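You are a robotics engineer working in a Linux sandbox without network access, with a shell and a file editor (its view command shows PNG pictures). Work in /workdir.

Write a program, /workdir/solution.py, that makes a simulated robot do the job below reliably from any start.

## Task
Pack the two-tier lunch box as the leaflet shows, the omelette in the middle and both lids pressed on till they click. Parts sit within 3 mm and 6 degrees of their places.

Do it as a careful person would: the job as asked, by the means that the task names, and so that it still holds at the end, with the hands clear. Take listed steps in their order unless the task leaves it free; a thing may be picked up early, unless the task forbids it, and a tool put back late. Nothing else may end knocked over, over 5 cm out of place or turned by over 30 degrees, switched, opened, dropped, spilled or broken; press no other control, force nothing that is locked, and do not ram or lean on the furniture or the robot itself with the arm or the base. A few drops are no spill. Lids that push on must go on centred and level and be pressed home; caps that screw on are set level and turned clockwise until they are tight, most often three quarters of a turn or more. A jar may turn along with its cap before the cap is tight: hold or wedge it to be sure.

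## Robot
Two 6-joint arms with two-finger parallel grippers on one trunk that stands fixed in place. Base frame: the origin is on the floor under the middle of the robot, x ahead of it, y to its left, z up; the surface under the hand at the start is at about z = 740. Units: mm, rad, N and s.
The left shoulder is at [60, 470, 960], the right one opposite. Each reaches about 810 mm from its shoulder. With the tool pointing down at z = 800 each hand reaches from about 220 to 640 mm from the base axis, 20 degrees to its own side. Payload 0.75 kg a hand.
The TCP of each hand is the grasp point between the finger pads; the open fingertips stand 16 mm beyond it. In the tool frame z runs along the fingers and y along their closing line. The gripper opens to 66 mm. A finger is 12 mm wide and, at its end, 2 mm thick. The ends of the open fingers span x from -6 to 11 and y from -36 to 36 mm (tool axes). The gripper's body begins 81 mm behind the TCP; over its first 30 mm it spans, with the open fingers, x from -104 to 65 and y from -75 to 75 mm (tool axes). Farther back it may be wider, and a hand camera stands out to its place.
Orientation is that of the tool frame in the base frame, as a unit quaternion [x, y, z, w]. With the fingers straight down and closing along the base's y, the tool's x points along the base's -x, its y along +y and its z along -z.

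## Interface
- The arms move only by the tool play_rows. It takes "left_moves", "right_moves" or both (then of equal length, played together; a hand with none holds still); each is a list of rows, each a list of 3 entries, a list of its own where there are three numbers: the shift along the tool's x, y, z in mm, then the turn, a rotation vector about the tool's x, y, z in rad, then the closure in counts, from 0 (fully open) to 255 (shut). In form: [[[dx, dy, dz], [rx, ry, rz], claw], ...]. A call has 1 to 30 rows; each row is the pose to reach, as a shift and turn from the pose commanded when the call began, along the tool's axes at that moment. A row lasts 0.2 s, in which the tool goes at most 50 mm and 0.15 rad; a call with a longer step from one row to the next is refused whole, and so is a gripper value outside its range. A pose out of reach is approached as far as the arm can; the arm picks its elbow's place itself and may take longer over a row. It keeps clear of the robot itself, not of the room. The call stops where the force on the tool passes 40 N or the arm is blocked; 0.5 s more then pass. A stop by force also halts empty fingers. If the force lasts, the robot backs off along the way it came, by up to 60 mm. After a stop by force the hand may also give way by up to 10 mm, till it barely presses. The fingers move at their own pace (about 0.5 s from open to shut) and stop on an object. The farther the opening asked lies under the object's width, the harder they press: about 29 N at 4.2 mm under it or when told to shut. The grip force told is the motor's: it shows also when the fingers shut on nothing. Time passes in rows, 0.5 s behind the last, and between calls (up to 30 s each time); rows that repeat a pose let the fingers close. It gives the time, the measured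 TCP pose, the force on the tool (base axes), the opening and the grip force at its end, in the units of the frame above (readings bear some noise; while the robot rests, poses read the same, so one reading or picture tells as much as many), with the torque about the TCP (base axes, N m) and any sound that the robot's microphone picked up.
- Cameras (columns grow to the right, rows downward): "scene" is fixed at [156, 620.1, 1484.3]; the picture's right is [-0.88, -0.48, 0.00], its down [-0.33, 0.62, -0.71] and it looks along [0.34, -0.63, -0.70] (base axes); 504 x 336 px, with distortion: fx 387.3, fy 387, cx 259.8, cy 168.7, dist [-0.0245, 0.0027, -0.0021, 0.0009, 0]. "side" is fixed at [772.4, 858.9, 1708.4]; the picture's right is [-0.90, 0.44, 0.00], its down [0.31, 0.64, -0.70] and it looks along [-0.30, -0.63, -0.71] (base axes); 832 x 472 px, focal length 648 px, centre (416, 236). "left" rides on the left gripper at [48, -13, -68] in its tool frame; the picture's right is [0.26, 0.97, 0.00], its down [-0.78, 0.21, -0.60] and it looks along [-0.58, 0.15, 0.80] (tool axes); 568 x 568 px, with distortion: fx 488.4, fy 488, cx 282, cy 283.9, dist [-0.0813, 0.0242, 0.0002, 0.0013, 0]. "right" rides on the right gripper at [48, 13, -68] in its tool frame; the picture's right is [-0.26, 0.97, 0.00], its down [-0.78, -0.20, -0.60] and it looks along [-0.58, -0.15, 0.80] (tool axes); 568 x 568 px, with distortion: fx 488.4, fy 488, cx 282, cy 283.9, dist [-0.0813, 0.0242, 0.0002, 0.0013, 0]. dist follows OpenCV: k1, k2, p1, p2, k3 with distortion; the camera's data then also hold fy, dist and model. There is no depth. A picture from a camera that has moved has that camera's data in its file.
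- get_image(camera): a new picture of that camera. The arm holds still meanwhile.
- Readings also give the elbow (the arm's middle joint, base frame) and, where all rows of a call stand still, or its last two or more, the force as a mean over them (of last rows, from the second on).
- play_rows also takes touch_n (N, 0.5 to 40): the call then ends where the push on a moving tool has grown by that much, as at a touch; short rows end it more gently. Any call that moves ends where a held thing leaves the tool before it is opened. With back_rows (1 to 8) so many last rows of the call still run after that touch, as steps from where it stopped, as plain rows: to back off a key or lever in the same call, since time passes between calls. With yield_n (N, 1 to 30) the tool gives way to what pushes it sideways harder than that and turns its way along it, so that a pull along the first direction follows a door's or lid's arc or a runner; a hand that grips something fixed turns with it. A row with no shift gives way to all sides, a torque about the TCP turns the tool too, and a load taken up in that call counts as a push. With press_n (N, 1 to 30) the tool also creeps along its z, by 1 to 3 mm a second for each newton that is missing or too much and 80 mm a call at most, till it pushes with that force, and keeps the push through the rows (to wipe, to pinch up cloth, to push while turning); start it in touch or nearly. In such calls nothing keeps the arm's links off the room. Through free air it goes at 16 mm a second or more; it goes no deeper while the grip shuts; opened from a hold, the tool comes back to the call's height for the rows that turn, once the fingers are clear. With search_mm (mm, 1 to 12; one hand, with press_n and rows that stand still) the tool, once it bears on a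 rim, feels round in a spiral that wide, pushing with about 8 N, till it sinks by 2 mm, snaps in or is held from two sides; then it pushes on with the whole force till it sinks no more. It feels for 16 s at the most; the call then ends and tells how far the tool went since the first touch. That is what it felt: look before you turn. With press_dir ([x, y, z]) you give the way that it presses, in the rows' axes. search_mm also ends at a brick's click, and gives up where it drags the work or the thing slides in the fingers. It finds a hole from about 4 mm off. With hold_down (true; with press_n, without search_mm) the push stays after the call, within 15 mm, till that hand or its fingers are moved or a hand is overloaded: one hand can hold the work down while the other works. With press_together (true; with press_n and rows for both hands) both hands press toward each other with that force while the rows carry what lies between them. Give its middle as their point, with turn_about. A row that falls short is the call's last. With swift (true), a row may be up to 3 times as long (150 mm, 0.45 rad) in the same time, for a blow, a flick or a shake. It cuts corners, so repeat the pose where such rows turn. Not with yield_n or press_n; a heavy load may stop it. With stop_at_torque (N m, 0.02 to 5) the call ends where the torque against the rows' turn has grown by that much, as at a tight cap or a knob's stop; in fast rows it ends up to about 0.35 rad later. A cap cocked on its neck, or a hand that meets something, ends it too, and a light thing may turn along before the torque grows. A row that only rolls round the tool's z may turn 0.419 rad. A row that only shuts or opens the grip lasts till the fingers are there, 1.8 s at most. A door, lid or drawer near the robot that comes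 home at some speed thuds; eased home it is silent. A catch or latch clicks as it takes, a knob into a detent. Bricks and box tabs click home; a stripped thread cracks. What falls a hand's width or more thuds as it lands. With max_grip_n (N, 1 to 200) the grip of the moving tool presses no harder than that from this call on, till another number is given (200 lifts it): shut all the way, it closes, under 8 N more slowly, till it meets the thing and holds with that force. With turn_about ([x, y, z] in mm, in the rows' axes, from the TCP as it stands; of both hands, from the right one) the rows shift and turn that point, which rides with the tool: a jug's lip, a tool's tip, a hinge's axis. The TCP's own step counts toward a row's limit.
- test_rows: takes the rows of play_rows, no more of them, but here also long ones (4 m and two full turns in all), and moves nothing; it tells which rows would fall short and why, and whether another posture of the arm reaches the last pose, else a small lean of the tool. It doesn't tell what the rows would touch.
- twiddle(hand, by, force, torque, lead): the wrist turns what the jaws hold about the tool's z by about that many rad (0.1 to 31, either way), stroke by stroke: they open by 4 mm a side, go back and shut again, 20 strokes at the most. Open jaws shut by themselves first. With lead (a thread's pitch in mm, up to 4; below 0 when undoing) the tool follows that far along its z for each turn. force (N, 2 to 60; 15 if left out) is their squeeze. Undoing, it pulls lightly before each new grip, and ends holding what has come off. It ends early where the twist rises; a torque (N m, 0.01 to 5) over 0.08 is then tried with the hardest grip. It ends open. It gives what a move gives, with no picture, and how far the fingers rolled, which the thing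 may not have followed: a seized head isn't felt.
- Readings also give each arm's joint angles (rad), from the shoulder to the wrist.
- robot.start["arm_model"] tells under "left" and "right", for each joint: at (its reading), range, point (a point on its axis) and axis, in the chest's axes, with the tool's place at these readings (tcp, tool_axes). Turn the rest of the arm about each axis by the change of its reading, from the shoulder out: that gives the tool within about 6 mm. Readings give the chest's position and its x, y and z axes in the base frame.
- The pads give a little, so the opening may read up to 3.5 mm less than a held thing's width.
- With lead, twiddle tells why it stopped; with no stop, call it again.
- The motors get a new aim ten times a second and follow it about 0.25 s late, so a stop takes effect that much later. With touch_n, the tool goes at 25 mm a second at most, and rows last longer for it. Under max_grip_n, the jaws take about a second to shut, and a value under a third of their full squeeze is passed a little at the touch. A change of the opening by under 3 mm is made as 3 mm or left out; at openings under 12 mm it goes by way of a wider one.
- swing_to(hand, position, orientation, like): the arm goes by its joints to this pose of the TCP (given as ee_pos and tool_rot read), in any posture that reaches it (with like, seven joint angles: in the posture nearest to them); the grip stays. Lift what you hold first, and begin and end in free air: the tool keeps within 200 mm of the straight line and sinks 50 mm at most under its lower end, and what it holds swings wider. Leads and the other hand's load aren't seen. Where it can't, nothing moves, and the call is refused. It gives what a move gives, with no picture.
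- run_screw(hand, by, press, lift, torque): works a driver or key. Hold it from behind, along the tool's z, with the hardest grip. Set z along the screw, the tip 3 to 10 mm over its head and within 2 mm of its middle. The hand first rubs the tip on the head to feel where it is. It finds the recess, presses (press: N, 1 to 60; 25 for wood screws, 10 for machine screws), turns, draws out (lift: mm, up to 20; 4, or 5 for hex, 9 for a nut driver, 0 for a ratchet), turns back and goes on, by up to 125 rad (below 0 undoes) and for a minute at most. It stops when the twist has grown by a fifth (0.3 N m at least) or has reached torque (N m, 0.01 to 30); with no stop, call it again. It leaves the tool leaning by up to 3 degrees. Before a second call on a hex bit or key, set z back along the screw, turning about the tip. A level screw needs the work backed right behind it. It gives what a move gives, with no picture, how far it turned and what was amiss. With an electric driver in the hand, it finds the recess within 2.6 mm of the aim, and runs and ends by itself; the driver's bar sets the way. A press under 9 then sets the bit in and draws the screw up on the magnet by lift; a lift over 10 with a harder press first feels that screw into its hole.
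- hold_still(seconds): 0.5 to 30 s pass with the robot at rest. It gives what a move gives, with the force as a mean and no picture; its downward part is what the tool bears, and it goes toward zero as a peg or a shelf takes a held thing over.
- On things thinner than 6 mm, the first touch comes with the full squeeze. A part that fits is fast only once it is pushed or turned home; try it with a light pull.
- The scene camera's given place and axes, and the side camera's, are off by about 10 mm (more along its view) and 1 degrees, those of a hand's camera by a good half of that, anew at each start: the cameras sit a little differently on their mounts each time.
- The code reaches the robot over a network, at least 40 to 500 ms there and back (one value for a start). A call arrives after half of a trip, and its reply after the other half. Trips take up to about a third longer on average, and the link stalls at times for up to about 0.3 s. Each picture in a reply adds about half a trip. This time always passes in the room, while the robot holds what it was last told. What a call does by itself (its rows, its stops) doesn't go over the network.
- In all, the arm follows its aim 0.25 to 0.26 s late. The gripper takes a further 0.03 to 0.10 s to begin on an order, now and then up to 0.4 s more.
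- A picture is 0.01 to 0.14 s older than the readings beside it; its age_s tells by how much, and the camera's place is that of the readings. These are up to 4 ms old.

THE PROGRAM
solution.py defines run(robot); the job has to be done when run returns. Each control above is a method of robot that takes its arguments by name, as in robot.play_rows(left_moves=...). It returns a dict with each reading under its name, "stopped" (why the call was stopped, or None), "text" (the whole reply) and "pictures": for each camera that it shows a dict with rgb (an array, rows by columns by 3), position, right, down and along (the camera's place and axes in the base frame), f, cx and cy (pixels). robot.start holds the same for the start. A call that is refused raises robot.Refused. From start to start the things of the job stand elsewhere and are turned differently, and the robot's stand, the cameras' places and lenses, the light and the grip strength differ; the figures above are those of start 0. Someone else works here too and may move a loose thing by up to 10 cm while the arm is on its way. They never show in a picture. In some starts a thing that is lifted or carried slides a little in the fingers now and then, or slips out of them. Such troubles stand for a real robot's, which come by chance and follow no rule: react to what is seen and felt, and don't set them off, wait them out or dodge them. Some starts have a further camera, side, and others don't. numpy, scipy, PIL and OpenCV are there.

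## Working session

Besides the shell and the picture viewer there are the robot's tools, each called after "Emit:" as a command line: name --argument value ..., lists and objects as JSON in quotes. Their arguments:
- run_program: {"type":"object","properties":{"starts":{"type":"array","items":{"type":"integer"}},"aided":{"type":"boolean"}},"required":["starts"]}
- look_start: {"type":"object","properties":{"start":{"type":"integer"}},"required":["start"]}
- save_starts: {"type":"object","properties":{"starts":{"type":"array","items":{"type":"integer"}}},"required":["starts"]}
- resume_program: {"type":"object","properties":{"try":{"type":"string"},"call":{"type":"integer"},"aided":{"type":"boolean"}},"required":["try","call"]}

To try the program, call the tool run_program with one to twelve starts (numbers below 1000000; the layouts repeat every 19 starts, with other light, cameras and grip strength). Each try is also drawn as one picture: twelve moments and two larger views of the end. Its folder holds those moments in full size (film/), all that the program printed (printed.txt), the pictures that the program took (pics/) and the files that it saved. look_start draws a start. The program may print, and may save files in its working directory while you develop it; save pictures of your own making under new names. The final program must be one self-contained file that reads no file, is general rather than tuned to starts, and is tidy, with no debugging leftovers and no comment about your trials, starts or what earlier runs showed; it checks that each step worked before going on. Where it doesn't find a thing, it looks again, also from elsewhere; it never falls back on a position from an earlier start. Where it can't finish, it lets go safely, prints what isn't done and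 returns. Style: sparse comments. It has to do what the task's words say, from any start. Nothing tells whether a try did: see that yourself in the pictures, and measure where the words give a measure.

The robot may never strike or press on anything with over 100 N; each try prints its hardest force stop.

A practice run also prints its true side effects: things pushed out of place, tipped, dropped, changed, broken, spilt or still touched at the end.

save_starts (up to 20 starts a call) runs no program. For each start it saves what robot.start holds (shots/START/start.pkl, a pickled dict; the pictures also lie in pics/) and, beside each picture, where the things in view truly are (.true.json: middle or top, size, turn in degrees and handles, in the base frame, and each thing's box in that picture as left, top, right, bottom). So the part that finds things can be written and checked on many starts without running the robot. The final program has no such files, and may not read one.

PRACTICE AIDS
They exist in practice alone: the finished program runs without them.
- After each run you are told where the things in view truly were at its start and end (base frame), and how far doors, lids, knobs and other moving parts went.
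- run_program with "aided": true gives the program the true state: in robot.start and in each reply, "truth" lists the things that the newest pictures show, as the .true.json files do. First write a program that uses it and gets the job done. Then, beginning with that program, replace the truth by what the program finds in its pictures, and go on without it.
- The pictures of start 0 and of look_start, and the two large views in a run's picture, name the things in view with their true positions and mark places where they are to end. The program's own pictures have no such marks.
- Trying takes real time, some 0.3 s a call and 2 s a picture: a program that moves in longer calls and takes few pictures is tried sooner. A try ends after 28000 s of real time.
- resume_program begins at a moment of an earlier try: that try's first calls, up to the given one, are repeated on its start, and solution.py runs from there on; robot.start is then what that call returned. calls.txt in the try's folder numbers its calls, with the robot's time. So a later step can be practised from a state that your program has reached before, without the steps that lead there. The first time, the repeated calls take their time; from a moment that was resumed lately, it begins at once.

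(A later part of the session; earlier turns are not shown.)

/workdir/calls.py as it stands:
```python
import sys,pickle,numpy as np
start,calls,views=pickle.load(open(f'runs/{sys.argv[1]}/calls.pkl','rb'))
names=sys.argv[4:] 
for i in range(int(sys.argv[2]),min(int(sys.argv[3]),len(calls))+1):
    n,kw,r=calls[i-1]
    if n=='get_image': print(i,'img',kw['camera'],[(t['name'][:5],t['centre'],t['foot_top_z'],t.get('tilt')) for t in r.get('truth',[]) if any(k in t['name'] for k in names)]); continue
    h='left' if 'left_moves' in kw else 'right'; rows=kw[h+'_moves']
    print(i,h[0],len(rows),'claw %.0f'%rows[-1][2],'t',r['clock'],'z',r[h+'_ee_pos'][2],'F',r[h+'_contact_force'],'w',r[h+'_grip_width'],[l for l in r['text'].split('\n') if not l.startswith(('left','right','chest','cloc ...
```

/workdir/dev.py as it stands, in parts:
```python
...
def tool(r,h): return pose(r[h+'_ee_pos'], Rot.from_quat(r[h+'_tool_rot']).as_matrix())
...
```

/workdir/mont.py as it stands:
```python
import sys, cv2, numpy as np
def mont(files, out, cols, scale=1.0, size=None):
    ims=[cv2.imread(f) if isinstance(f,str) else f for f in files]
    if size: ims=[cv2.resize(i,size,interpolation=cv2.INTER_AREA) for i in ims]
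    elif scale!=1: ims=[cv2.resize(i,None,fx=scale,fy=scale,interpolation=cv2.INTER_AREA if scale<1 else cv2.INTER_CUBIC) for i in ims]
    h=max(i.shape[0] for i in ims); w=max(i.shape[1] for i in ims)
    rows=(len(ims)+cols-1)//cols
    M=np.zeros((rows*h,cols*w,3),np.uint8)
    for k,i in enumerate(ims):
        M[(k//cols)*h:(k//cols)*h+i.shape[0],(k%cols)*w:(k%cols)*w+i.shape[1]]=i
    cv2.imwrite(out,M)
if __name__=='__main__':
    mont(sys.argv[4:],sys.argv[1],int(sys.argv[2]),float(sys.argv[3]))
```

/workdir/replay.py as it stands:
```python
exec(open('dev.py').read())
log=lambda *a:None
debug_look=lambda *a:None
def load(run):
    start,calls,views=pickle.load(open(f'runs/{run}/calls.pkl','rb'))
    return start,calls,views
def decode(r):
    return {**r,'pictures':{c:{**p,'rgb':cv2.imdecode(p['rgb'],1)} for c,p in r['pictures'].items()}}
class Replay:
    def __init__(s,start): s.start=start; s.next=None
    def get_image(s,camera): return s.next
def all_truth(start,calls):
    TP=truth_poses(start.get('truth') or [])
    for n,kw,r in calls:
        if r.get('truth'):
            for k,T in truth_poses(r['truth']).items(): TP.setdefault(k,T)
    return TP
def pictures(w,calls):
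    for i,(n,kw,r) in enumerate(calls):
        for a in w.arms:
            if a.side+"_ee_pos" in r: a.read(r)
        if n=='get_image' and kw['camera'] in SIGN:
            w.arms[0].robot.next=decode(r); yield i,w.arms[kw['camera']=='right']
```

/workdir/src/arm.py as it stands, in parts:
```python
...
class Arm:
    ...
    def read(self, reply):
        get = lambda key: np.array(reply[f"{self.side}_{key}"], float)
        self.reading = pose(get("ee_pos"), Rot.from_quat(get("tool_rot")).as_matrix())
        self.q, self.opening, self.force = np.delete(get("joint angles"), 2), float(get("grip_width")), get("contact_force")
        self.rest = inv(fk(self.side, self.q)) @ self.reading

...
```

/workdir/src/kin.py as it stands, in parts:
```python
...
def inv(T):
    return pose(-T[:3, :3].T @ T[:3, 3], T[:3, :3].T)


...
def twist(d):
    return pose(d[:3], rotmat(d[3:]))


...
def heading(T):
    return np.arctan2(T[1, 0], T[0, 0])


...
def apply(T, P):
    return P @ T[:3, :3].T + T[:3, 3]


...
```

```bash
cd /workdir; for s in 46 47 48 49 50 51 52 53 54 55 56 59; do echo -n "$s: "; grep -m1 site runs/012_start$s/log.txt | sed 's/np.float64//g'; done; grep -E "site|fetch|aside|TROUBLE|new " runs/012_start59/log.txt | sed 's/np.float64//g' | awk -F'[][]' '$2>18' | cut -c1-200 | head -24; cat runs/012_start53/log.txt | awk -F'[][]' '$2>395 && $2<490' | grep -vE "spot|settle" | cut -c1-210 | head -70
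```

```text
46: [18] site ((236.0), (-210.0)) [360. -20. 740.   0.   0.   0.] ['bean']
47: [18] site ((236.0), (-306.0)) [360.   0. 740.   0.   0.   0.] []
48: [18] site ((236.0), (-357.0)) [360. -10. 740.   0.   0. 165.] ['bean']
49: [18] site ((236.0), (-405.0)) [360.  10. 740.   0.   0. 150.] ['inner']
50: [18] site ((236.0), (-303.0)) [360.  10. 740.   0.   0. 150.] []
51: [18] site ((236.0), (-189.0)) [360.  10. 740.   0.   0. 150.] ['bean']
52: [18] site ((209.0), (-207.0)) [280.   0. 740.   0.   0.  90.] []
53: [18] site ((278.0), (-306.0)) [350.  30. 740.   0.   0.  90.] []
54: [18] site ((230.0), (-315.0)) [360.  30. 740.   0.   0.   0.] []
55: [18] site ((230.0), (-306.0)) [350.  30. 740.   0.   0. 150.] []
56: [18] site ((242.0), (-312.0)) [370.   0. 740.   0.   0.   0.] ['bean', 'tomato']
59: [18] site ((332.0), (-336.0)) [390. -10. 740.   0.   0.  90.] ['tomato']
[22] TROUBLE the tomato isn't where it was
[28]    new tomato [ 371.5 -171.5   29.1] 1.012359753338416
[28] site ((335.0), (-336.0)) [390. -10. 740.   0.   0.  90.] []
[28] fetch rice right 20.102561033972727 [ -1.    0.   37.7   0.  166.    0. ]
[51] fetch inner left 74.78144316307717 [-28.3   0.   22.1 177.3  -0.   31.3]
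[73] TROUBLE the rice isn't where it was
[79]    new rice [348.9 -27.2 119. ] 0.8407783892238697
[87] TROUBLE the left arm was stopped: stopped in row 6 (left hand): the held thing left the tool; the commanded pose is now the measured one
[94]    new inner [622.2  68.7   0.2] 1.1915426836462426
[94] site ((338.0), (-336.0)) [390. -10. 740.   0.   0.  90.] []
[94] fetch rice right 2.819817038704704 [  3.   0.  36.   0. 180.   0.]
[119] TROUBLE no room for the inner
[121] site ((338.0), (-336.0)) False []
[121] TROUBLE no room for the inner
[123] site ((338.0), (-336.0)) False []
[123] TROUBLE no room for the inner
[398]    lower 23 [[0.4, -0.7, 24.1], [0.4, -0.7, 24.0], [0.4, -0.6, 24.2], [0.4, -0.6, 24.1]] z 845.7 err [ 0.4 -0.6 24.1 -0.1 -0.1  0.1] F [-1.9 -1.7  1. ] open 43.4
[399]    lower 14 [[0.2, 0.6, 17.2], [0.2, 0.6, 17.4], [0.2, 0.5, 17.3], [0.2, 0.5, 17.4]] z 838.9 err [ 0.2  0.4 17.3  0.2 -0.1 -0.1] F [0.9 0.6 1.4] open 43.4
[400]    eased z 836.3 err [ 0.   0.  14.7  0.   0.1 -0.1] F [ 6.5 10.4 -0.8] open 43.4
[401] look right tomato*:0.72 divider2:0.82  | tomato true [356.0, 82.0, 827.0] 0.0 tilt 0 d [-3.8  0.8 -0.6]
[401]    in hand [  11.2    0.1   46.1  119.6 -119.5  -15. ] [ 0.   0.4 31.2]
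[402] look left rice*:0.76 tomato*:0.67 lid:0.72  | rice true [355.0, 29.0, 761.0] -91.0 tilt 0 d [-3.3  0.6  0.1] | tomato true [356.0, 82.0, 827.0] 0.0 tilt 0 d [-3.6  0.8 -0.2]
[402]    gaps end 0 [[0.1, 0.7, 15.6], [0.2, 0.7, 15.7], [0.1, 0.7, 15.6], [0.2, 0.7, 15.6]]
[404] look right tomato*:0.73  | tomato true [356.0, 82.0, 874.0] 0.0 tilt 0 d [-4.   0.5  0.4]
[404]    in hand [  11.1    0.1   46.   119.7 -119.6  -14.9] [ 0.   0.5 31.1]
[405] look left rice*:0.79 tomato*:0.70 upper:0.45 lid:0.72  | rice true [355.0, 29.0, 761.0] -91.0 tilt 0 d [-3.3  0.8  0.1] | tomato true [356.0, 82.0, 874.0] 0.0 tilt 0 d [-3.9  0.6  0.7]
[405]    gaps [[-0.1, 0.5, 63.4], [-0.3, 0.5, 63.5], [-0.1, 0.6, 63.4], [-0.3, 0.6, 63.6]]
[408] look right tomato*:0.66  | tomato true [354.0, 80.0, 848.0] 0.0 tilt 1 d [-2.7  2.5  0.9]
[408]    in hand [  11.1    0.1   46.   119.7 -119.6  -14.9] [ 0.   0.5 31.1]
[409] look left rice*:0.81 tomato*:0.66 lid:0.73  | rice true [355.0, 29.0, 761.0] -91.0 tilt 0 d [-3.3  0.9  0.1] | tomato true [354.0, 80.0, 848.0] 0.0 tilt 1 d [-3.4  2.4  0.9]
[409]    gaps [[-1.8, 0.1, 37.7], [-1.7, 0.1, 37.9], [-1.8, 0.1, 37.6], [-1.7, 0.1, 37.7]]
[418]    lower 23 [[-0.2, 1.3, 24.3], [-0.1, 1.3, 24.6], [-0.2, 1.2, 24.4], [-0.1, 1.2, 24.7]] z 845.8 err [-0.1  1.  24.5  0.4 -0.1 -0.1] F [1.6 2.9 1.1] open 43.4
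[419]    lower 14 [[0.9, 0.5, 16.6], [0.9, 0.5, 16.8], [0.9, 0.4, 16.9], [0.9, 0.4, 17.1]] z 838.1 err [ 0.7  0.3 16.9  0.3 -0.4 -0.1] F [0.2 0.9 1.2] open 43.4
[420]    eased z 842.5 err [ 0.8  0.9 21.3  0.3 -0.4 -0. ] F [-5.3 -8.5 -0.9] open 43.4
[421] look right tomato*:0.71 divider2:0.87  | tomato true [358.0, 83.0, 832.0] 0.0 tilt 1 d [-4.8  0.3  0.5]
[421]    in hand [  11.3    0.1   46.   119.6 -119.5  -15. ] [ 0.1  0.5 31.1]
[422] look left rice*:0.78 tomato*:0.67 lid:0.73  | rice true [355.0, 29.0, 761.0] -91.0 tilt 0 d [-3.3  1.5  0.1] | tomato true [358.0, 83.0, 832.0] 0.0 tilt 1 d [-4.3  0.5  0.4]
[422]    gaps end 1 [[1.6, 0.7, 21.0], [1.7, 0.7, 21.2], [1.6, 0.6, 21.3], [1.7, 0.6, 21.5]]
[425] look right tomato*:0.72  | tomato true [356.0, 81.0, 869.0] 0.0 tilt 0 d [-3.6  1.4  0.8]
[425]    in hand [  11.2    0.1   46.   119.7 -119.5  -14.9] [ 0.1  0.5 31.1]
[426] look left rice*:0.76 tomato*:0.72 upper:0.45 lid:0.73  | rice true [355.0, 29.0, 761.0] -91.0 tilt 0 d [-3.3  1.4  0. ] | tomato true [356.0, 81.0, 869.0] 0.0 tilt 0 d [-3.5  1.4  0.8]
[426]    gaps [[0.4, -0.5, 58.5], [0.3, -0.5, 58.5], [0.4, -0.4, 58.8], [0.3, -0.4, 58.7]]
[429] look right tomato*:0.70  | tomato true [356.0, 83.0, 847.0] 0.0 tilt 1 d [-3.9  1.   1. ]
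[429]    in hand [  11.2    0.1   46.   119.6 -119.5  -15. ] [ 0.1  0.5 31.1]
[430] look left rice*:0.75 tomato*:0.67 lid:0.74  | rice true [355.0, 29.0, 761.0] -91.0 tilt 0 d [-3.3  1.3  0.1] | tomato true [356.0, 83.0, 847.0] 0.0 tilt 1 d [-4.1  1.2  0.5]
[430]    gaps [[-0.2, 1.6, 36.1], [-0.2, 1.6, 36.4], [-0.2, 1.6, 36.3], [-0.2, 1.6, 36.6]]
[435]    lower 23 [[-0.7, -0.2, 24.6], [-0.7, -0.2, 24.7], [-0.7, -0.3, 24.6], [-0.7, -0.3, 24.7]] z 846.1 err [-0.6 -0.3 24.7  0.1  0.  -0.1] F [-1.1 -2.2  1. ] open 43.4
[436]    lower 14 [[0.5, 1.1, 16.4], [0.5, 1.1, 16.7], [0.5, 1.0, 16.6], [0.5, 1.0, 16.9]] z 838.1 err [ 0.4  0.8 16.7  0.3 -0.2 -0.1] F [2.2 1.5 1.7] open 43.4
[437]    lower 4 [[-1.2, -1.4, 3.7], [-1.1, -1.4, 3.4], [-1.2, -1.5, 3.5], [-1.1, -1.5, 3.2]] z 824.9 err [-1.  -1.2  3.4 -0.4  0.2 -0.1] F [-3.9 -6.7 -0.6] open 43.4
[438]    lower -5 [[0.9, 2.3, -0.6], [0.9, 2.3, -0.3], [0.9, 2.2, -0.4], [0.9, 2.2, -0.0]] z 821.1 err [ 0.7  2.  -0.3  0.4 -0.3 -0.1] F [2.6 2.9 5.7] open 43.4
[439]    eased z 821.6 err [ 1.4  3.3  0.2  0.8 -0.4 -0.1] F [ 4.5  7.9 -0.1] open 43.4
[440] look right tomato*:0.76  | tomato true [357.0, 85.0, 811.0] 0.0 tilt 0 d [-3.4  1.2  0.4]
[440]    in hand [  11.4    0.1   46.1  119.4 -119.3  -15.4] [ 0.   0.4 31.2]
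[441] look left rice*:0.74 tomato*:0.59 lid:0.73  | rice true [355.0, 29.0, 761.0] -91.0 tilt 0 d [-3.2  1.3  0. ] | tomato true [357.0, 85.0, 811.0] 0.0 tilt 0 d [-3.5  1.   0.7]
[441]    gaps end 2 [[1.3, 3.2, 0.3], [1.4, 3.2, 0.5], [1.3, 3.1, 0.6], [1.4, 3.1, 0.7]]
[445] look left tomato*:0.73 rice*:0.74 omelette:0.74 bean:0.66 lid:0.73  | rice true [355.0, 29.0, 761.0] -91.0 tilt 0 d [-3.2  1.3  0. ] | tomato true [357.0, 86.0, 811.0] -1.0 tilt 0 d [-3.2  0.  -0.8]
[446] look right tomato*:0.80 rice*:-  | rice true [355.0, 29.0, 761.0] -91.0 tilt 0 d [-3.3  1.4  0. ] | tomato true [357.0, 86.0, 811.0] -1.0 tilt 0 d [-3.6  0.6 -0.2]
[446]    placed tomato [True, True] [ 1.3  4.1 -0.3  1.2 -0.1  0. ]
[446] TROUBLE the tomato doesn't sit right
[448] site (np.float64(278.0), np.float64(-306.0)) False []
[448] fetch tomato left 63.283961677945946 [ -0.   -3.   46.5 127.3 127.3   0. ]
[451] look left tomato*:0.75 bean:0.80 omelette:0.82 divider2:0.88  | tomato true [357.0, 86.0, 811.0] -1.0 tilt 0 d [-3.8  1.2  1.5]
[453] look left tomato*:0.67 omelette:0.87 bean:0.79  | tomato true [357.0, 86.0, 811.0] -1.0 tilt 0 d [-3.9  0.9  0.9]
[455]    down z 822.3 err [ 0.3 -0.4  0.9  0.1 -0.  -0. ] F [ 0.8 -1.   1.9] open 58.6
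[456]    gripped z 820.0 err [-0.7 -0.  -1.4  0.1  0.   0.1] F [ 1.5 -0.6  4.2] open 43.4
[458] look left tomato*:0.67 bean:0.77  | tomato true [356.0, 86.0, 832.0] 0.0 tilt 0 d [-3.6  1.2  0.9]
[458]    in hand [  2.6   0.1  45.6 127.2 126.8  -0.3] [ 0.1  0.3 29.6]
[463] look left tomato*:0.73 bean:0.79  | tomato true [356.0, 82.0, 876.0] -1.0 tilt 0 d [-3.9  1.5  0.4]
[463]    in hand [  2.4   0.1  45.7 127.1 126.8   0.1] [ 0.   0.4 29.7]
[464] look right rice*:0.79 tomato*:0.66 omelette:0.73 upper:0.51 bean:0.69  | rice true [355.0, 29.0, 761.0] -91.0 tilt 0 d [-3.3  1.7  0.1] | tomato true [356.0, 82.0, 876.0] -1.0 tilt 0 d [-3.8  1.4  0.2]
[464]    gaps [[-0.2, 0.1, 65.2], [-0.3, 0.1, 64.9], [-0.2, 0.2, 65.2], [-0.3, 0.2, 64.9]]
[467] look left tomato*:0.71 bean:0.78  | tomato true [355.0, 82.0, 847.0] -1.0 tilt 0 d [-3.3  1.5  0.9]
[467]    in hand [  2.4   0.1  45.8 127.1 126.9  -0. ] [ 0.   0.4 29.8]
[468] look right rice*:0.80 tomato*:0.63 omelette:0.74 bean:0.67  | rice true [355.0, 29.0, 761.0] -91.0 tilt 0 d [-3.2  1.7  0.1] | tomato true [355.0, 83.0, 847.0] -1.0 tilt 0 d [-3.4  0.4  0.5]
[468]    gaps [[-0.9, 0.3, 36.3], [-0.9, 0.3, 36.5], [-0.9, 0.3, 36.2], [-0.9, 0.3, 36.3]]
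[470]    lower 23 [[-1.3, 0.2, 23.2], [-1.3, 0.2, 23.1], [-1.3, 0.2, 23.1], [-1.3, 0.2, 23.0]] z 843.2 err [-1.2  0.3 23.1 -0.1  0.2 -0. ] F [-0.4 -1.   1. ] open 43.4
[471]    lower 14 [[0.4, -0.1, 13.6], [0.2, -0.1, 13.7], [0.4, 0.2, 13.7], [0.2, 0.2, 13.8]] z 833.8 err [ 0.3 -0.1 13.7  0.1 -0.1  0.3] F [ 0.3 -0.1  1.2] open 43.4
[472]    lower 4 [[-0.3, -0.3, 5.1], [-0.3, -0.3, 5.1], [-0.3, -0.2, 5.1], [-0.3, -0.2, 5.1]] z 825.2 err [-0.3 -0.2  5.1 -0.   0.1  0. ] F [ 0.2 -1.5  0. ] open 43.4
[473]    lower -5 [[0.4, -0.9, -0.7], [0.2, -0.9, -0.8], [0.4, -0.7, -0.6], [0.2, -0.7, -0.6]] z 819.4 err [ 0.2 -0.8 -0.7 -0.1 -0.2  0.3] F [ 0.5 -0.6  8. ] open 43.4
[474]    eased z 819.7 err [ 0.3 -0.7 -0.4 -0.1 -0.2  0.3] F [-0.7  1.7  0.3] open 43.4
[475] look left tomato*:0.60 omelette:0.87  | tomato true [356.0, 82.0, 811.0] -1.0 tilt 0 d [-3.3  0.6  0.1]
[475]    in hand [  2.3   0.1  45.8 127.1 126.9   0.1] [ 0.   0.5 29.8]
[476] look right rice*:0.79 tomato*:0.64 omelette:0.72 bean:0.68  | rice true [355.0, 29.0, 761.0] -91.0 tilt 0 d [-3.1  1.8  0.1] | tomato true [356.0, 82.0, 811.0] -1.0 tilt 0 d [-3.5  0.9  0.6]
[476]    gaps end 0 [[0.1, -0.6, 0.4], [-0.1, -0.6, 0.2], [0.1, -0.4, 0.5], [-0.1, -0.4, 0.4]]
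[480] look left tomato*:0.69 rice*:- bean:0.79 omelette:0.82  | rice true [355.0, 29.0, 761.0] -91.0 tilt 0 d [-3.3  2.2  0.1] | tomato true [356.0, 81.0, 811.0] -1.0 tilt 0 d [-3.7  2.   0.8]
[481] look right tomato*:0.65 rice*:0.80 omelette:0.75 bean:0.68  | rice true [355.0, 29.0, 761.0] -91.0 tilt 0 d [-2.8  2.1  0.1] | tomato true [356.0, 81.0, 811.0] -1.0 tilt 0 d [-3.3  1.9  0.9]
```

```bash
cd /workdir && awk -F'[][]' '$2>=18 && $2<82' runs/012_start59/log.txt | grep -E "look|down" | cut -c1-190; python calls.py 012_start59 40 52 rice | cut -c1-150; awk -F'[][]' '$2>=18 && $2<75' runs/012_start46/log.txt | grep -E "look.*rice\*|TROUBLE|  down" | cut -c1-190; awk -F'[][]' '$2>=18 && $2<75' runs/012_start53/log.txt | grep -E "look.*rice\*|TROUBLE|  down" | cut -c1-190
```

```text
[18] look right  
[20] look right tomato*:0.82 rice:0.80  | tomato true [403.0, -109.0, 761.0] 24.0 tilt 0 d [ 0.9 -1.2  0. ]
[22] look right tomato*:0.02 rice:0.72 omelette:0.80  | tomato true [370.0, -170.0, 761.0] 29.0 tilt 0 d [33.9 60.   0. ]
[28] look right  
[30] look right rice*:0.83 bean:0.73  | rice true [552.0, -133.0, 761.0] -48.0 tilt 0 d [ 0.6 -1.3 -0. ]
[32] look right rice*:0.71 bean:0.73  | rice true [552.0, -133.0, 761.0] -48.0 tilt 0 d [ 0.4 -1.4 -0. ]
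[35]    down z 765.9 err [ 2.2  1.9  4.5  0.3 -0.5  0.2] F [1.2 0.6 1.7] open 65.9
[39] look right rice*:0.57 bean:0.73  | rice true [552.0, -131.0, 782.0] -48.0 tilt 0 d [ 0.3 -1.7 -0.4]
[43] look right rice*:0.51 upper:0.82  | rice true [390.0, -11.0, 787.0] 89.0 tilt 1 d [-0.4 -1.9  0.6]
[46]    down [[-0.8, -0.6, 0.9], [-0.6, -0.6, 0.6], [-0.8, -1.1, 0.3], [-0.6, -1.1, 0.0]]
[51] look right rice*:0.62 divider1:0.81 divider2:0.67 upper:0.80  | rice true [391.0, -9.0, 761.0] 90.0 tilt 0 d [-0.3 -1.9 -0. ]
[56] look left inner*:0.96  | inner true [621.0, 100.0, 749.0] 178.0 tilt 0 d [-0.7 -1.1  0. ]
[58] look left inner*:0.94  | inner true [621.0, 100.0, 749.0] 178.0 tilt 0 d [-0.7 -1.1  0. ]
[62]    down z 744.5 err [-2.1  0.8 -3.6  0.3  0.6  0. ] F [-6.2  4.7  1.5] open 65.9
[66] look left inner*:0.88  | inner true [621.0, 98.0, 775.0] 178.0 tilt 0 d [-0.2 -1.2 -0.6]
[72] look left inner*:0.86 divider1:0.85  | inner true [393.0, -8.0, 822.0] 90.0 tilt 1 d [-0.3 -1.9 -0.3]
[73] look right rice*:0.20 inner*:0.81 upper:0.83 omelette:0.76  | rice true [349.0, -25.0, 761.0] 119.0 tilt 0 d [41.7 14.1 -0. ] | inner true [393.0, -8.0, 822.0] 90.0 tilt 1 d [-0.1 -2.3 
[79] look right  
40 r 5 claw 255 t 99.6 z 859.4 F [0.0, -0.2, -4.5] w 57.9 []
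41 r 30 claw 255 t 106.2 z 858.2 F [5.6, 6.5, -3.5] w 57.9 []
42 r 4 claw 255 t 107.5 z 806.7 F [-0.3, 0.7, 0.1] w 57.9 []
43 img right [('rice ', [390.0, -11.0, 787.0], [765.0, 809.0], 1)]
44 r 7 claw 255 t 110.0 z 787.9 F [-4.2, -4.7, -0.5] w 57.9 []
45 r 3 claw 255 t 111.1 z 785.9 F [-5.2, -4.1, -1.2] w 57.9 []
46 r 5 claw 255 t 112.7 z 780.5 F [-4.0, -4.4, 1.7] w 57.9 []
47 r 5 claw 255 t 114.2 z 780.6 F [-2.9, -1.9, -1.7] w 57.9 []
48 r 2 claw 0 t 115.2 z 780.6 F [2.7, 2.8, -1.9] w 65.9 []
49 r 18 claw 0 t 119.4 z 813.1 F [1.4, 0.4, -2.7] w 65.9 []
50 r 7 claw 0 t 121.3 z 874.5 F [1.0, 0.6, -2.4] w 65.9 []
51 img right [('rice ', [391.0, -9.0, 761.0], [740.0, 782.0], 0)]
52 r 17 claw 0 t 125.8 z 994.1 F [2.9, 2.0, 0.4] w 65.9 []
[25]    down z 770.4 err [ 0.1 -0.2 -0.1  0.1 -0.   0.1] F [-0.4  0.6  2.1] open 58.0
[34]    down [[-0.3, 0.6, -0.7], [-0.2, 0.6, -0.5], [-0.3, 0.5, -0.7], [-0.2, 0.5, -0.5]]
[41] look right rice*:0.78  | rice true [505.0, -30.0, 761.0] 175.0 tilt 0 d [ 1.4 -4.2 -0. ]
[43] look right rice*:0.14  | rice true [421.0, -33.0, 761.0] 179.0 tilt 0 d [85.4 -1.2 -0. ]
[43] TROUBLE the rice isn't where it was
[51] look right rice*:0.78  | rice true [421.0, -33.0, 761.0] 179.0 tilt 0 d [ 1.5 -3.1 -0. ]
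[53] look right rice*:0.70  | rice true [421.0, -33.0, 761.0] 179.0 tilt 0 d [ 1.1 -2.9  0. ]
[55]    down z 760.4 err [-0.2  0.5  0.4  0.1  0.1 -0.2] F [-0.2  0.2  1.5] open 66.0
[58] look right rice*:0.63  | rice true [421.0, -32.0, 780.0] 178.0 tilt 0 d [ 1.2 -3.2 -0. ]
[62] look right rice*:0.62  | rice true [359.0, -17.0, 785.0] -180.0 tilt 0 d [ 0.5 -3.2 -0.1]
[64]    down [[-0.3, -0.3, -0.5], [-0.4, -0.3, -0.5], [-0.3, -0.2, -0.2], [-0.4, -0.2, -0.2]]
[69] look right rice*:0.75 omelette:0.78 bean:0.86  | rice true [359.0, -18.0, 761.0] -180.0 tilt 0 d [ 0.7 -2.5  0. ]
[21] look left rice*:0.74 inner:0.92  | rice true [463.0, 95.0, 761.0] -3.0 tilt 0 d [-4.4  1.5  0. ]
[23] look left rice*:0.02 inner:0.90  | rice true [371.0, 116.0, 761.0] -6.0 tilt 0 d [ 87.7 -19.4   0. ]
[23] TROUBLE the rice isn't where it was
[33] look left rice*:0.78 inner:0.91  | rice true [371.0, 116.0, 761.0] -6.0 tilt 0 d [-3.9  1.   0. ]
[35] look left rice*:0.69  | rice true [371.0, 116.0, 761.0] -6.0 tilt 0 d [-3.8  0.9  0. ]
[37]    down z 760.8 err [-0.3 -1.5  0.8 -0.2  0.2  0. ] F [ 0.8 -0.2  0.8] open 65.9
[42] look left rice*:0.65  | rice true [372.0, 117.0, 780.0] -6.0 tilt 0 d [-4.7  0.6 -0.4]
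[46] look left rice*:0.68  | rice true [353.0, 31.0, 783.0] -90.0 tilt 1 d [-2.9  0.7  0.5]
[49]    down [[1.0, 1.2, 0.6], [1.2, 1.2, 0.7], [1.0, 0.5, 1.0], [1.2, 0.5, 1.1]]
[54] look left rice*:0.82 bean:0.75 tomato:0.70  | rice true [354.0, 28.0, 761.0] -91.0 tilt 0 d [-3.3  0.9  0. ]
```

```bash
cd /workdir && python calls.py 012_start59 52 74 rice | cut -c1-150; ls runs/012_start59/film | head -20; python - <<'E'
import cv2
from mont import mont
mont([cv2.imread(f'runs/012_start59/ov_{n:04d}.jpg') for n in (51,66,72,73)],'v/a.png',4)
E
```

```text
52 r 17 claw 0 t 125.8 z 994.1 F [2.9, 2.0, 0.4] w 65.9 []
53 l 30 claw 0 t 132.4 z 910.9 F [-5.8, 5.4, -0.5] w 65.9 []
54 l 7 claw 0 t 134.3 z 863.2 F [-5.7, 6.2, -0.3] w 65.9 []
55 l 3 claw 0 t 135.6 z 839.5 F [4.9, -3.6, 0.2] w 65.9 []
56 img left [('rice ', [391.0, -9.0, 761.0], [740.0, 782.0], 0)]
57 l 7 claw 0 t 138.1 z 787.4 F [0.6, -0.6, 0.9] w 65.9 []
58 img left [('rice ', [391.0, -9.0, 761.0], [740.0, 782.0], 0)]
59 l 4 claw 0 t 139.7 z 785.0 F [0.2, -1.1, 1.6] w 65.9 []
60 l 3 claw 0 t 140.8 z 781.0 F [8.2, -5.7, -1.7] w 65.9 []
61 l 3 claw 0 t 142.0 z 780.6 F [1.0, -1.7, -0.9] w 65.9 []
62 l 5 claw 0 t 143.6 z 760.0 F [-6.2, 4.7, 1.5] w 65.9 []
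63 l 3 claw 0 t 144.7 z 763.5 F [8.1, -8.0, -2.3] w 65.9 []
64 l 2 claw 255 t 145.9 z 766.9 F [-1.0, 0.2, -1.1] w 57.3 []
65 l 16 claw 255 t 149.7 z 789.1 F [4.2, -3.7, -2.9] w 57.3 []
66 img left [('rice ', [391.0, -9.0, 761.0], [740.0, 782.0], 0)]
67 l 4 claw 255 t 151.3 z 844.2 F [6.4, -5.1, -1.6] w 57.3 []
68 l 30 claw 255 t 157.9 z 843.5 F [6.9, -5.6, -1.7] w 57.3 []
69 l 29 claw 255 t 164.2 z 839.9 F [4.5, -5.1, -1.7] w 57.3 []
70 l 2 claw 255 t 165.2 z 831.4 F [-0.6, 0.5, 0.6] w 57.3 []
71 r 13 claw 0 t 168.3 z 920.2 F [-3.5, -2.4, 0.3] w 65.9 []
72 img left [('rice ', [349.0, -25.0, 761.0], [740.0, 782.0], 0)]
73 img right [('rice ', [349.0, -25.0, 761.0], [740.0, 782.0], 0)]
74 l 3 claw 255 t 170.5 z 830.6 F [-1.4, 1.3, 1.4] w 57.3 []
00_0s.png
01_21s.png
02_44s.png
03_65s.png
04_84s.png
05_106s.png
06_119s.png
07_142s.png
08_168s.png
09_198s.png
10_240s.png
11_278s.png
```

View /workdir/runs/012_start59/film.png

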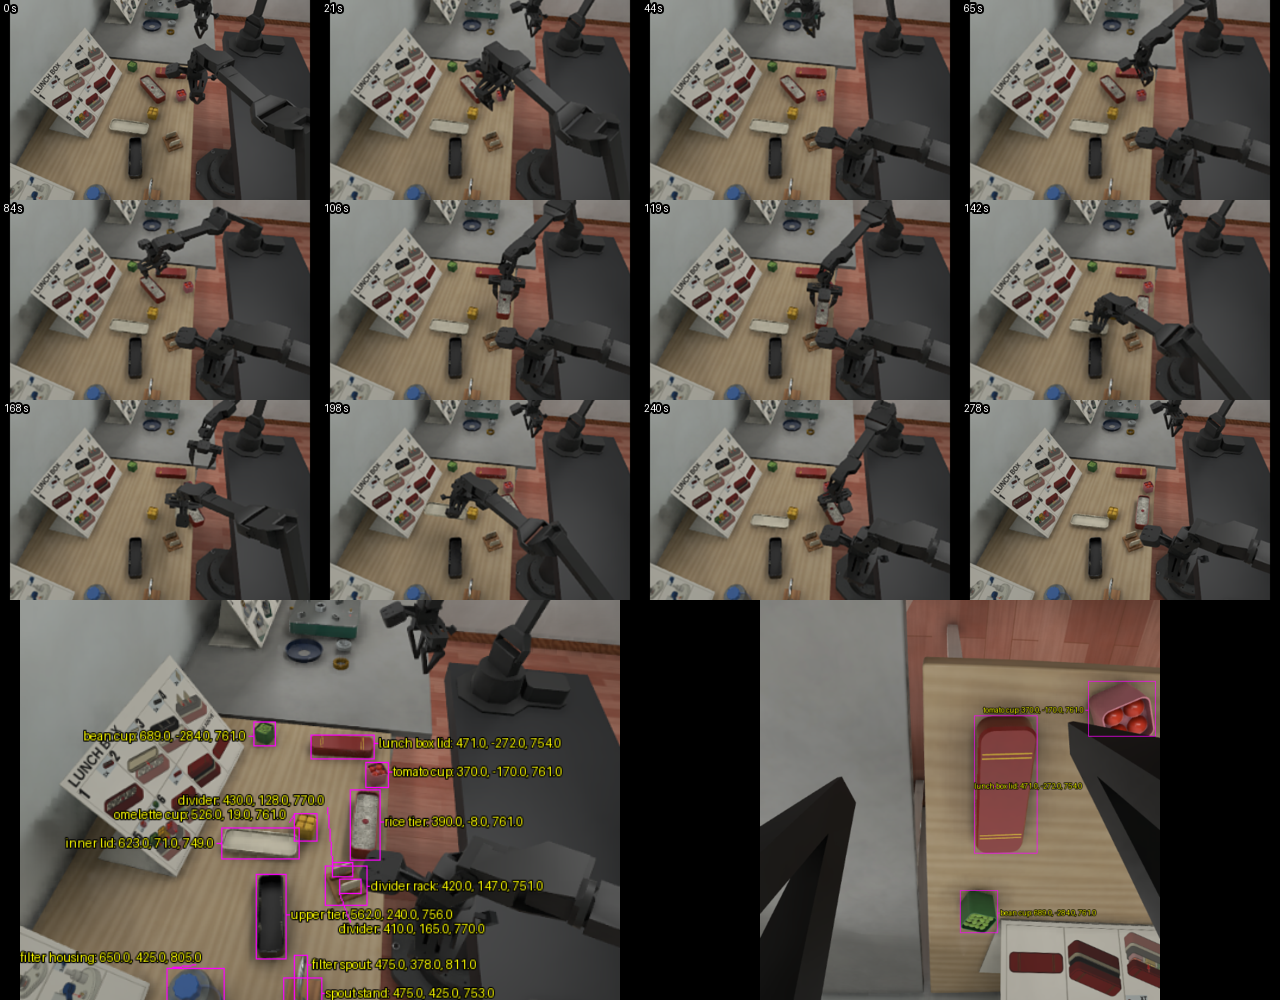

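```bash
cd /workdir && export OMP_NUM_THREADS=1; python - <<'E'
exec(open('replay.py').read())
start,calls,views=load('012_start59')
v=next(v for v in views if v[0]==66); hand=v[2]@inv(v[3]); loc=inv(hand)@v[5]['inner']
C=np.array([[x,y,0] for x in (-86,86) for y in (-29,29)])
off=inv(tool(calls[64][2],'left'))@hand
T0=tool(calls[66][2],'left')
for k in (67,68):
    rows=calls[k][1]['left_moves']
    for j,r in enumerate(rows):
        T=T0@twist(np.r_[r[0],r[1]]); B=T@off@loc
        if j%3==0: P=apply(B,C); print(k+1,j,B[:3,3].round(),'yaw %.0f tilt %.0f'%(np.degrees(heading(B)),np.degrees(np.arccos(B[2,2]))),'low',P[P[:,2].argmin()].round())
    T0=T
E
```

```text
68 0 [613.  92. 815.] yaw 2 tilt 3 low [698. 125. 812.]
68 3 [599.  88. 813.] yaw 17 tilt 10 low [673. 141. 803.]
68 6 [584.  83. 811.] yaw 32 tilt 17 low [640. 152. 791.]
68 9 [568.  78. 809.] yaw 47 tilt 23 low [603. 156. 779.]
68 12 [550.  72. 807.] yaw 62 tilt 29 low [561. 152. 767.]
68 15 [531.  64. 805.] yaw 79 tilt 33 low [519. 140. 757.]
68 18 [515.  57. 804.] yaw 95 tilt 36 low [481. 122. 751.]
68 21 [501.  50. 804.] yaw 109 tilt 37 low [452. 104. 749.]
68 24 [488.  43. 803.] yaw 125 tilt 38 low [426.  82. 749.]
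68 27 [475.  36. 804.] yaw 141 tilt 38 low [441. 102. 751.]
69 0 [463.  29. 804.] yaw 156 tilt 37 low [413.  83. 751.]
69 3 [451.  22. 805.] yaw 171 tilt 35 low [388.  61. 753.]
69 6 [441.  15. 806.] yaw -175 tilt 32 low [367.  37. 757.]
69 9 [431.   8. 807.] yaw -162 tilt 29 low [352.  12. 763.]
69 12 [423.   3. 808.] yaw -150 tilt 26 low [341. -12. 770.]
69 15 [415.  -2. 809.] yaw -138 tilt 21 low [336. -35. 778.]
69 18 [407.  -6. 810.] yaw -126 tilt 17 low [335. -56. 786.]
69 21 [400.  -8. 810.] yaw -114 tilt 12 low [339. -74. 794.]
69 24 [394. -10. 811.] yaw -103 tilt 7 low [347. -87. 800.]
69 27 [387. -10. 811.] yaw -91 tilt 4 low [415. -96. 804.]
```

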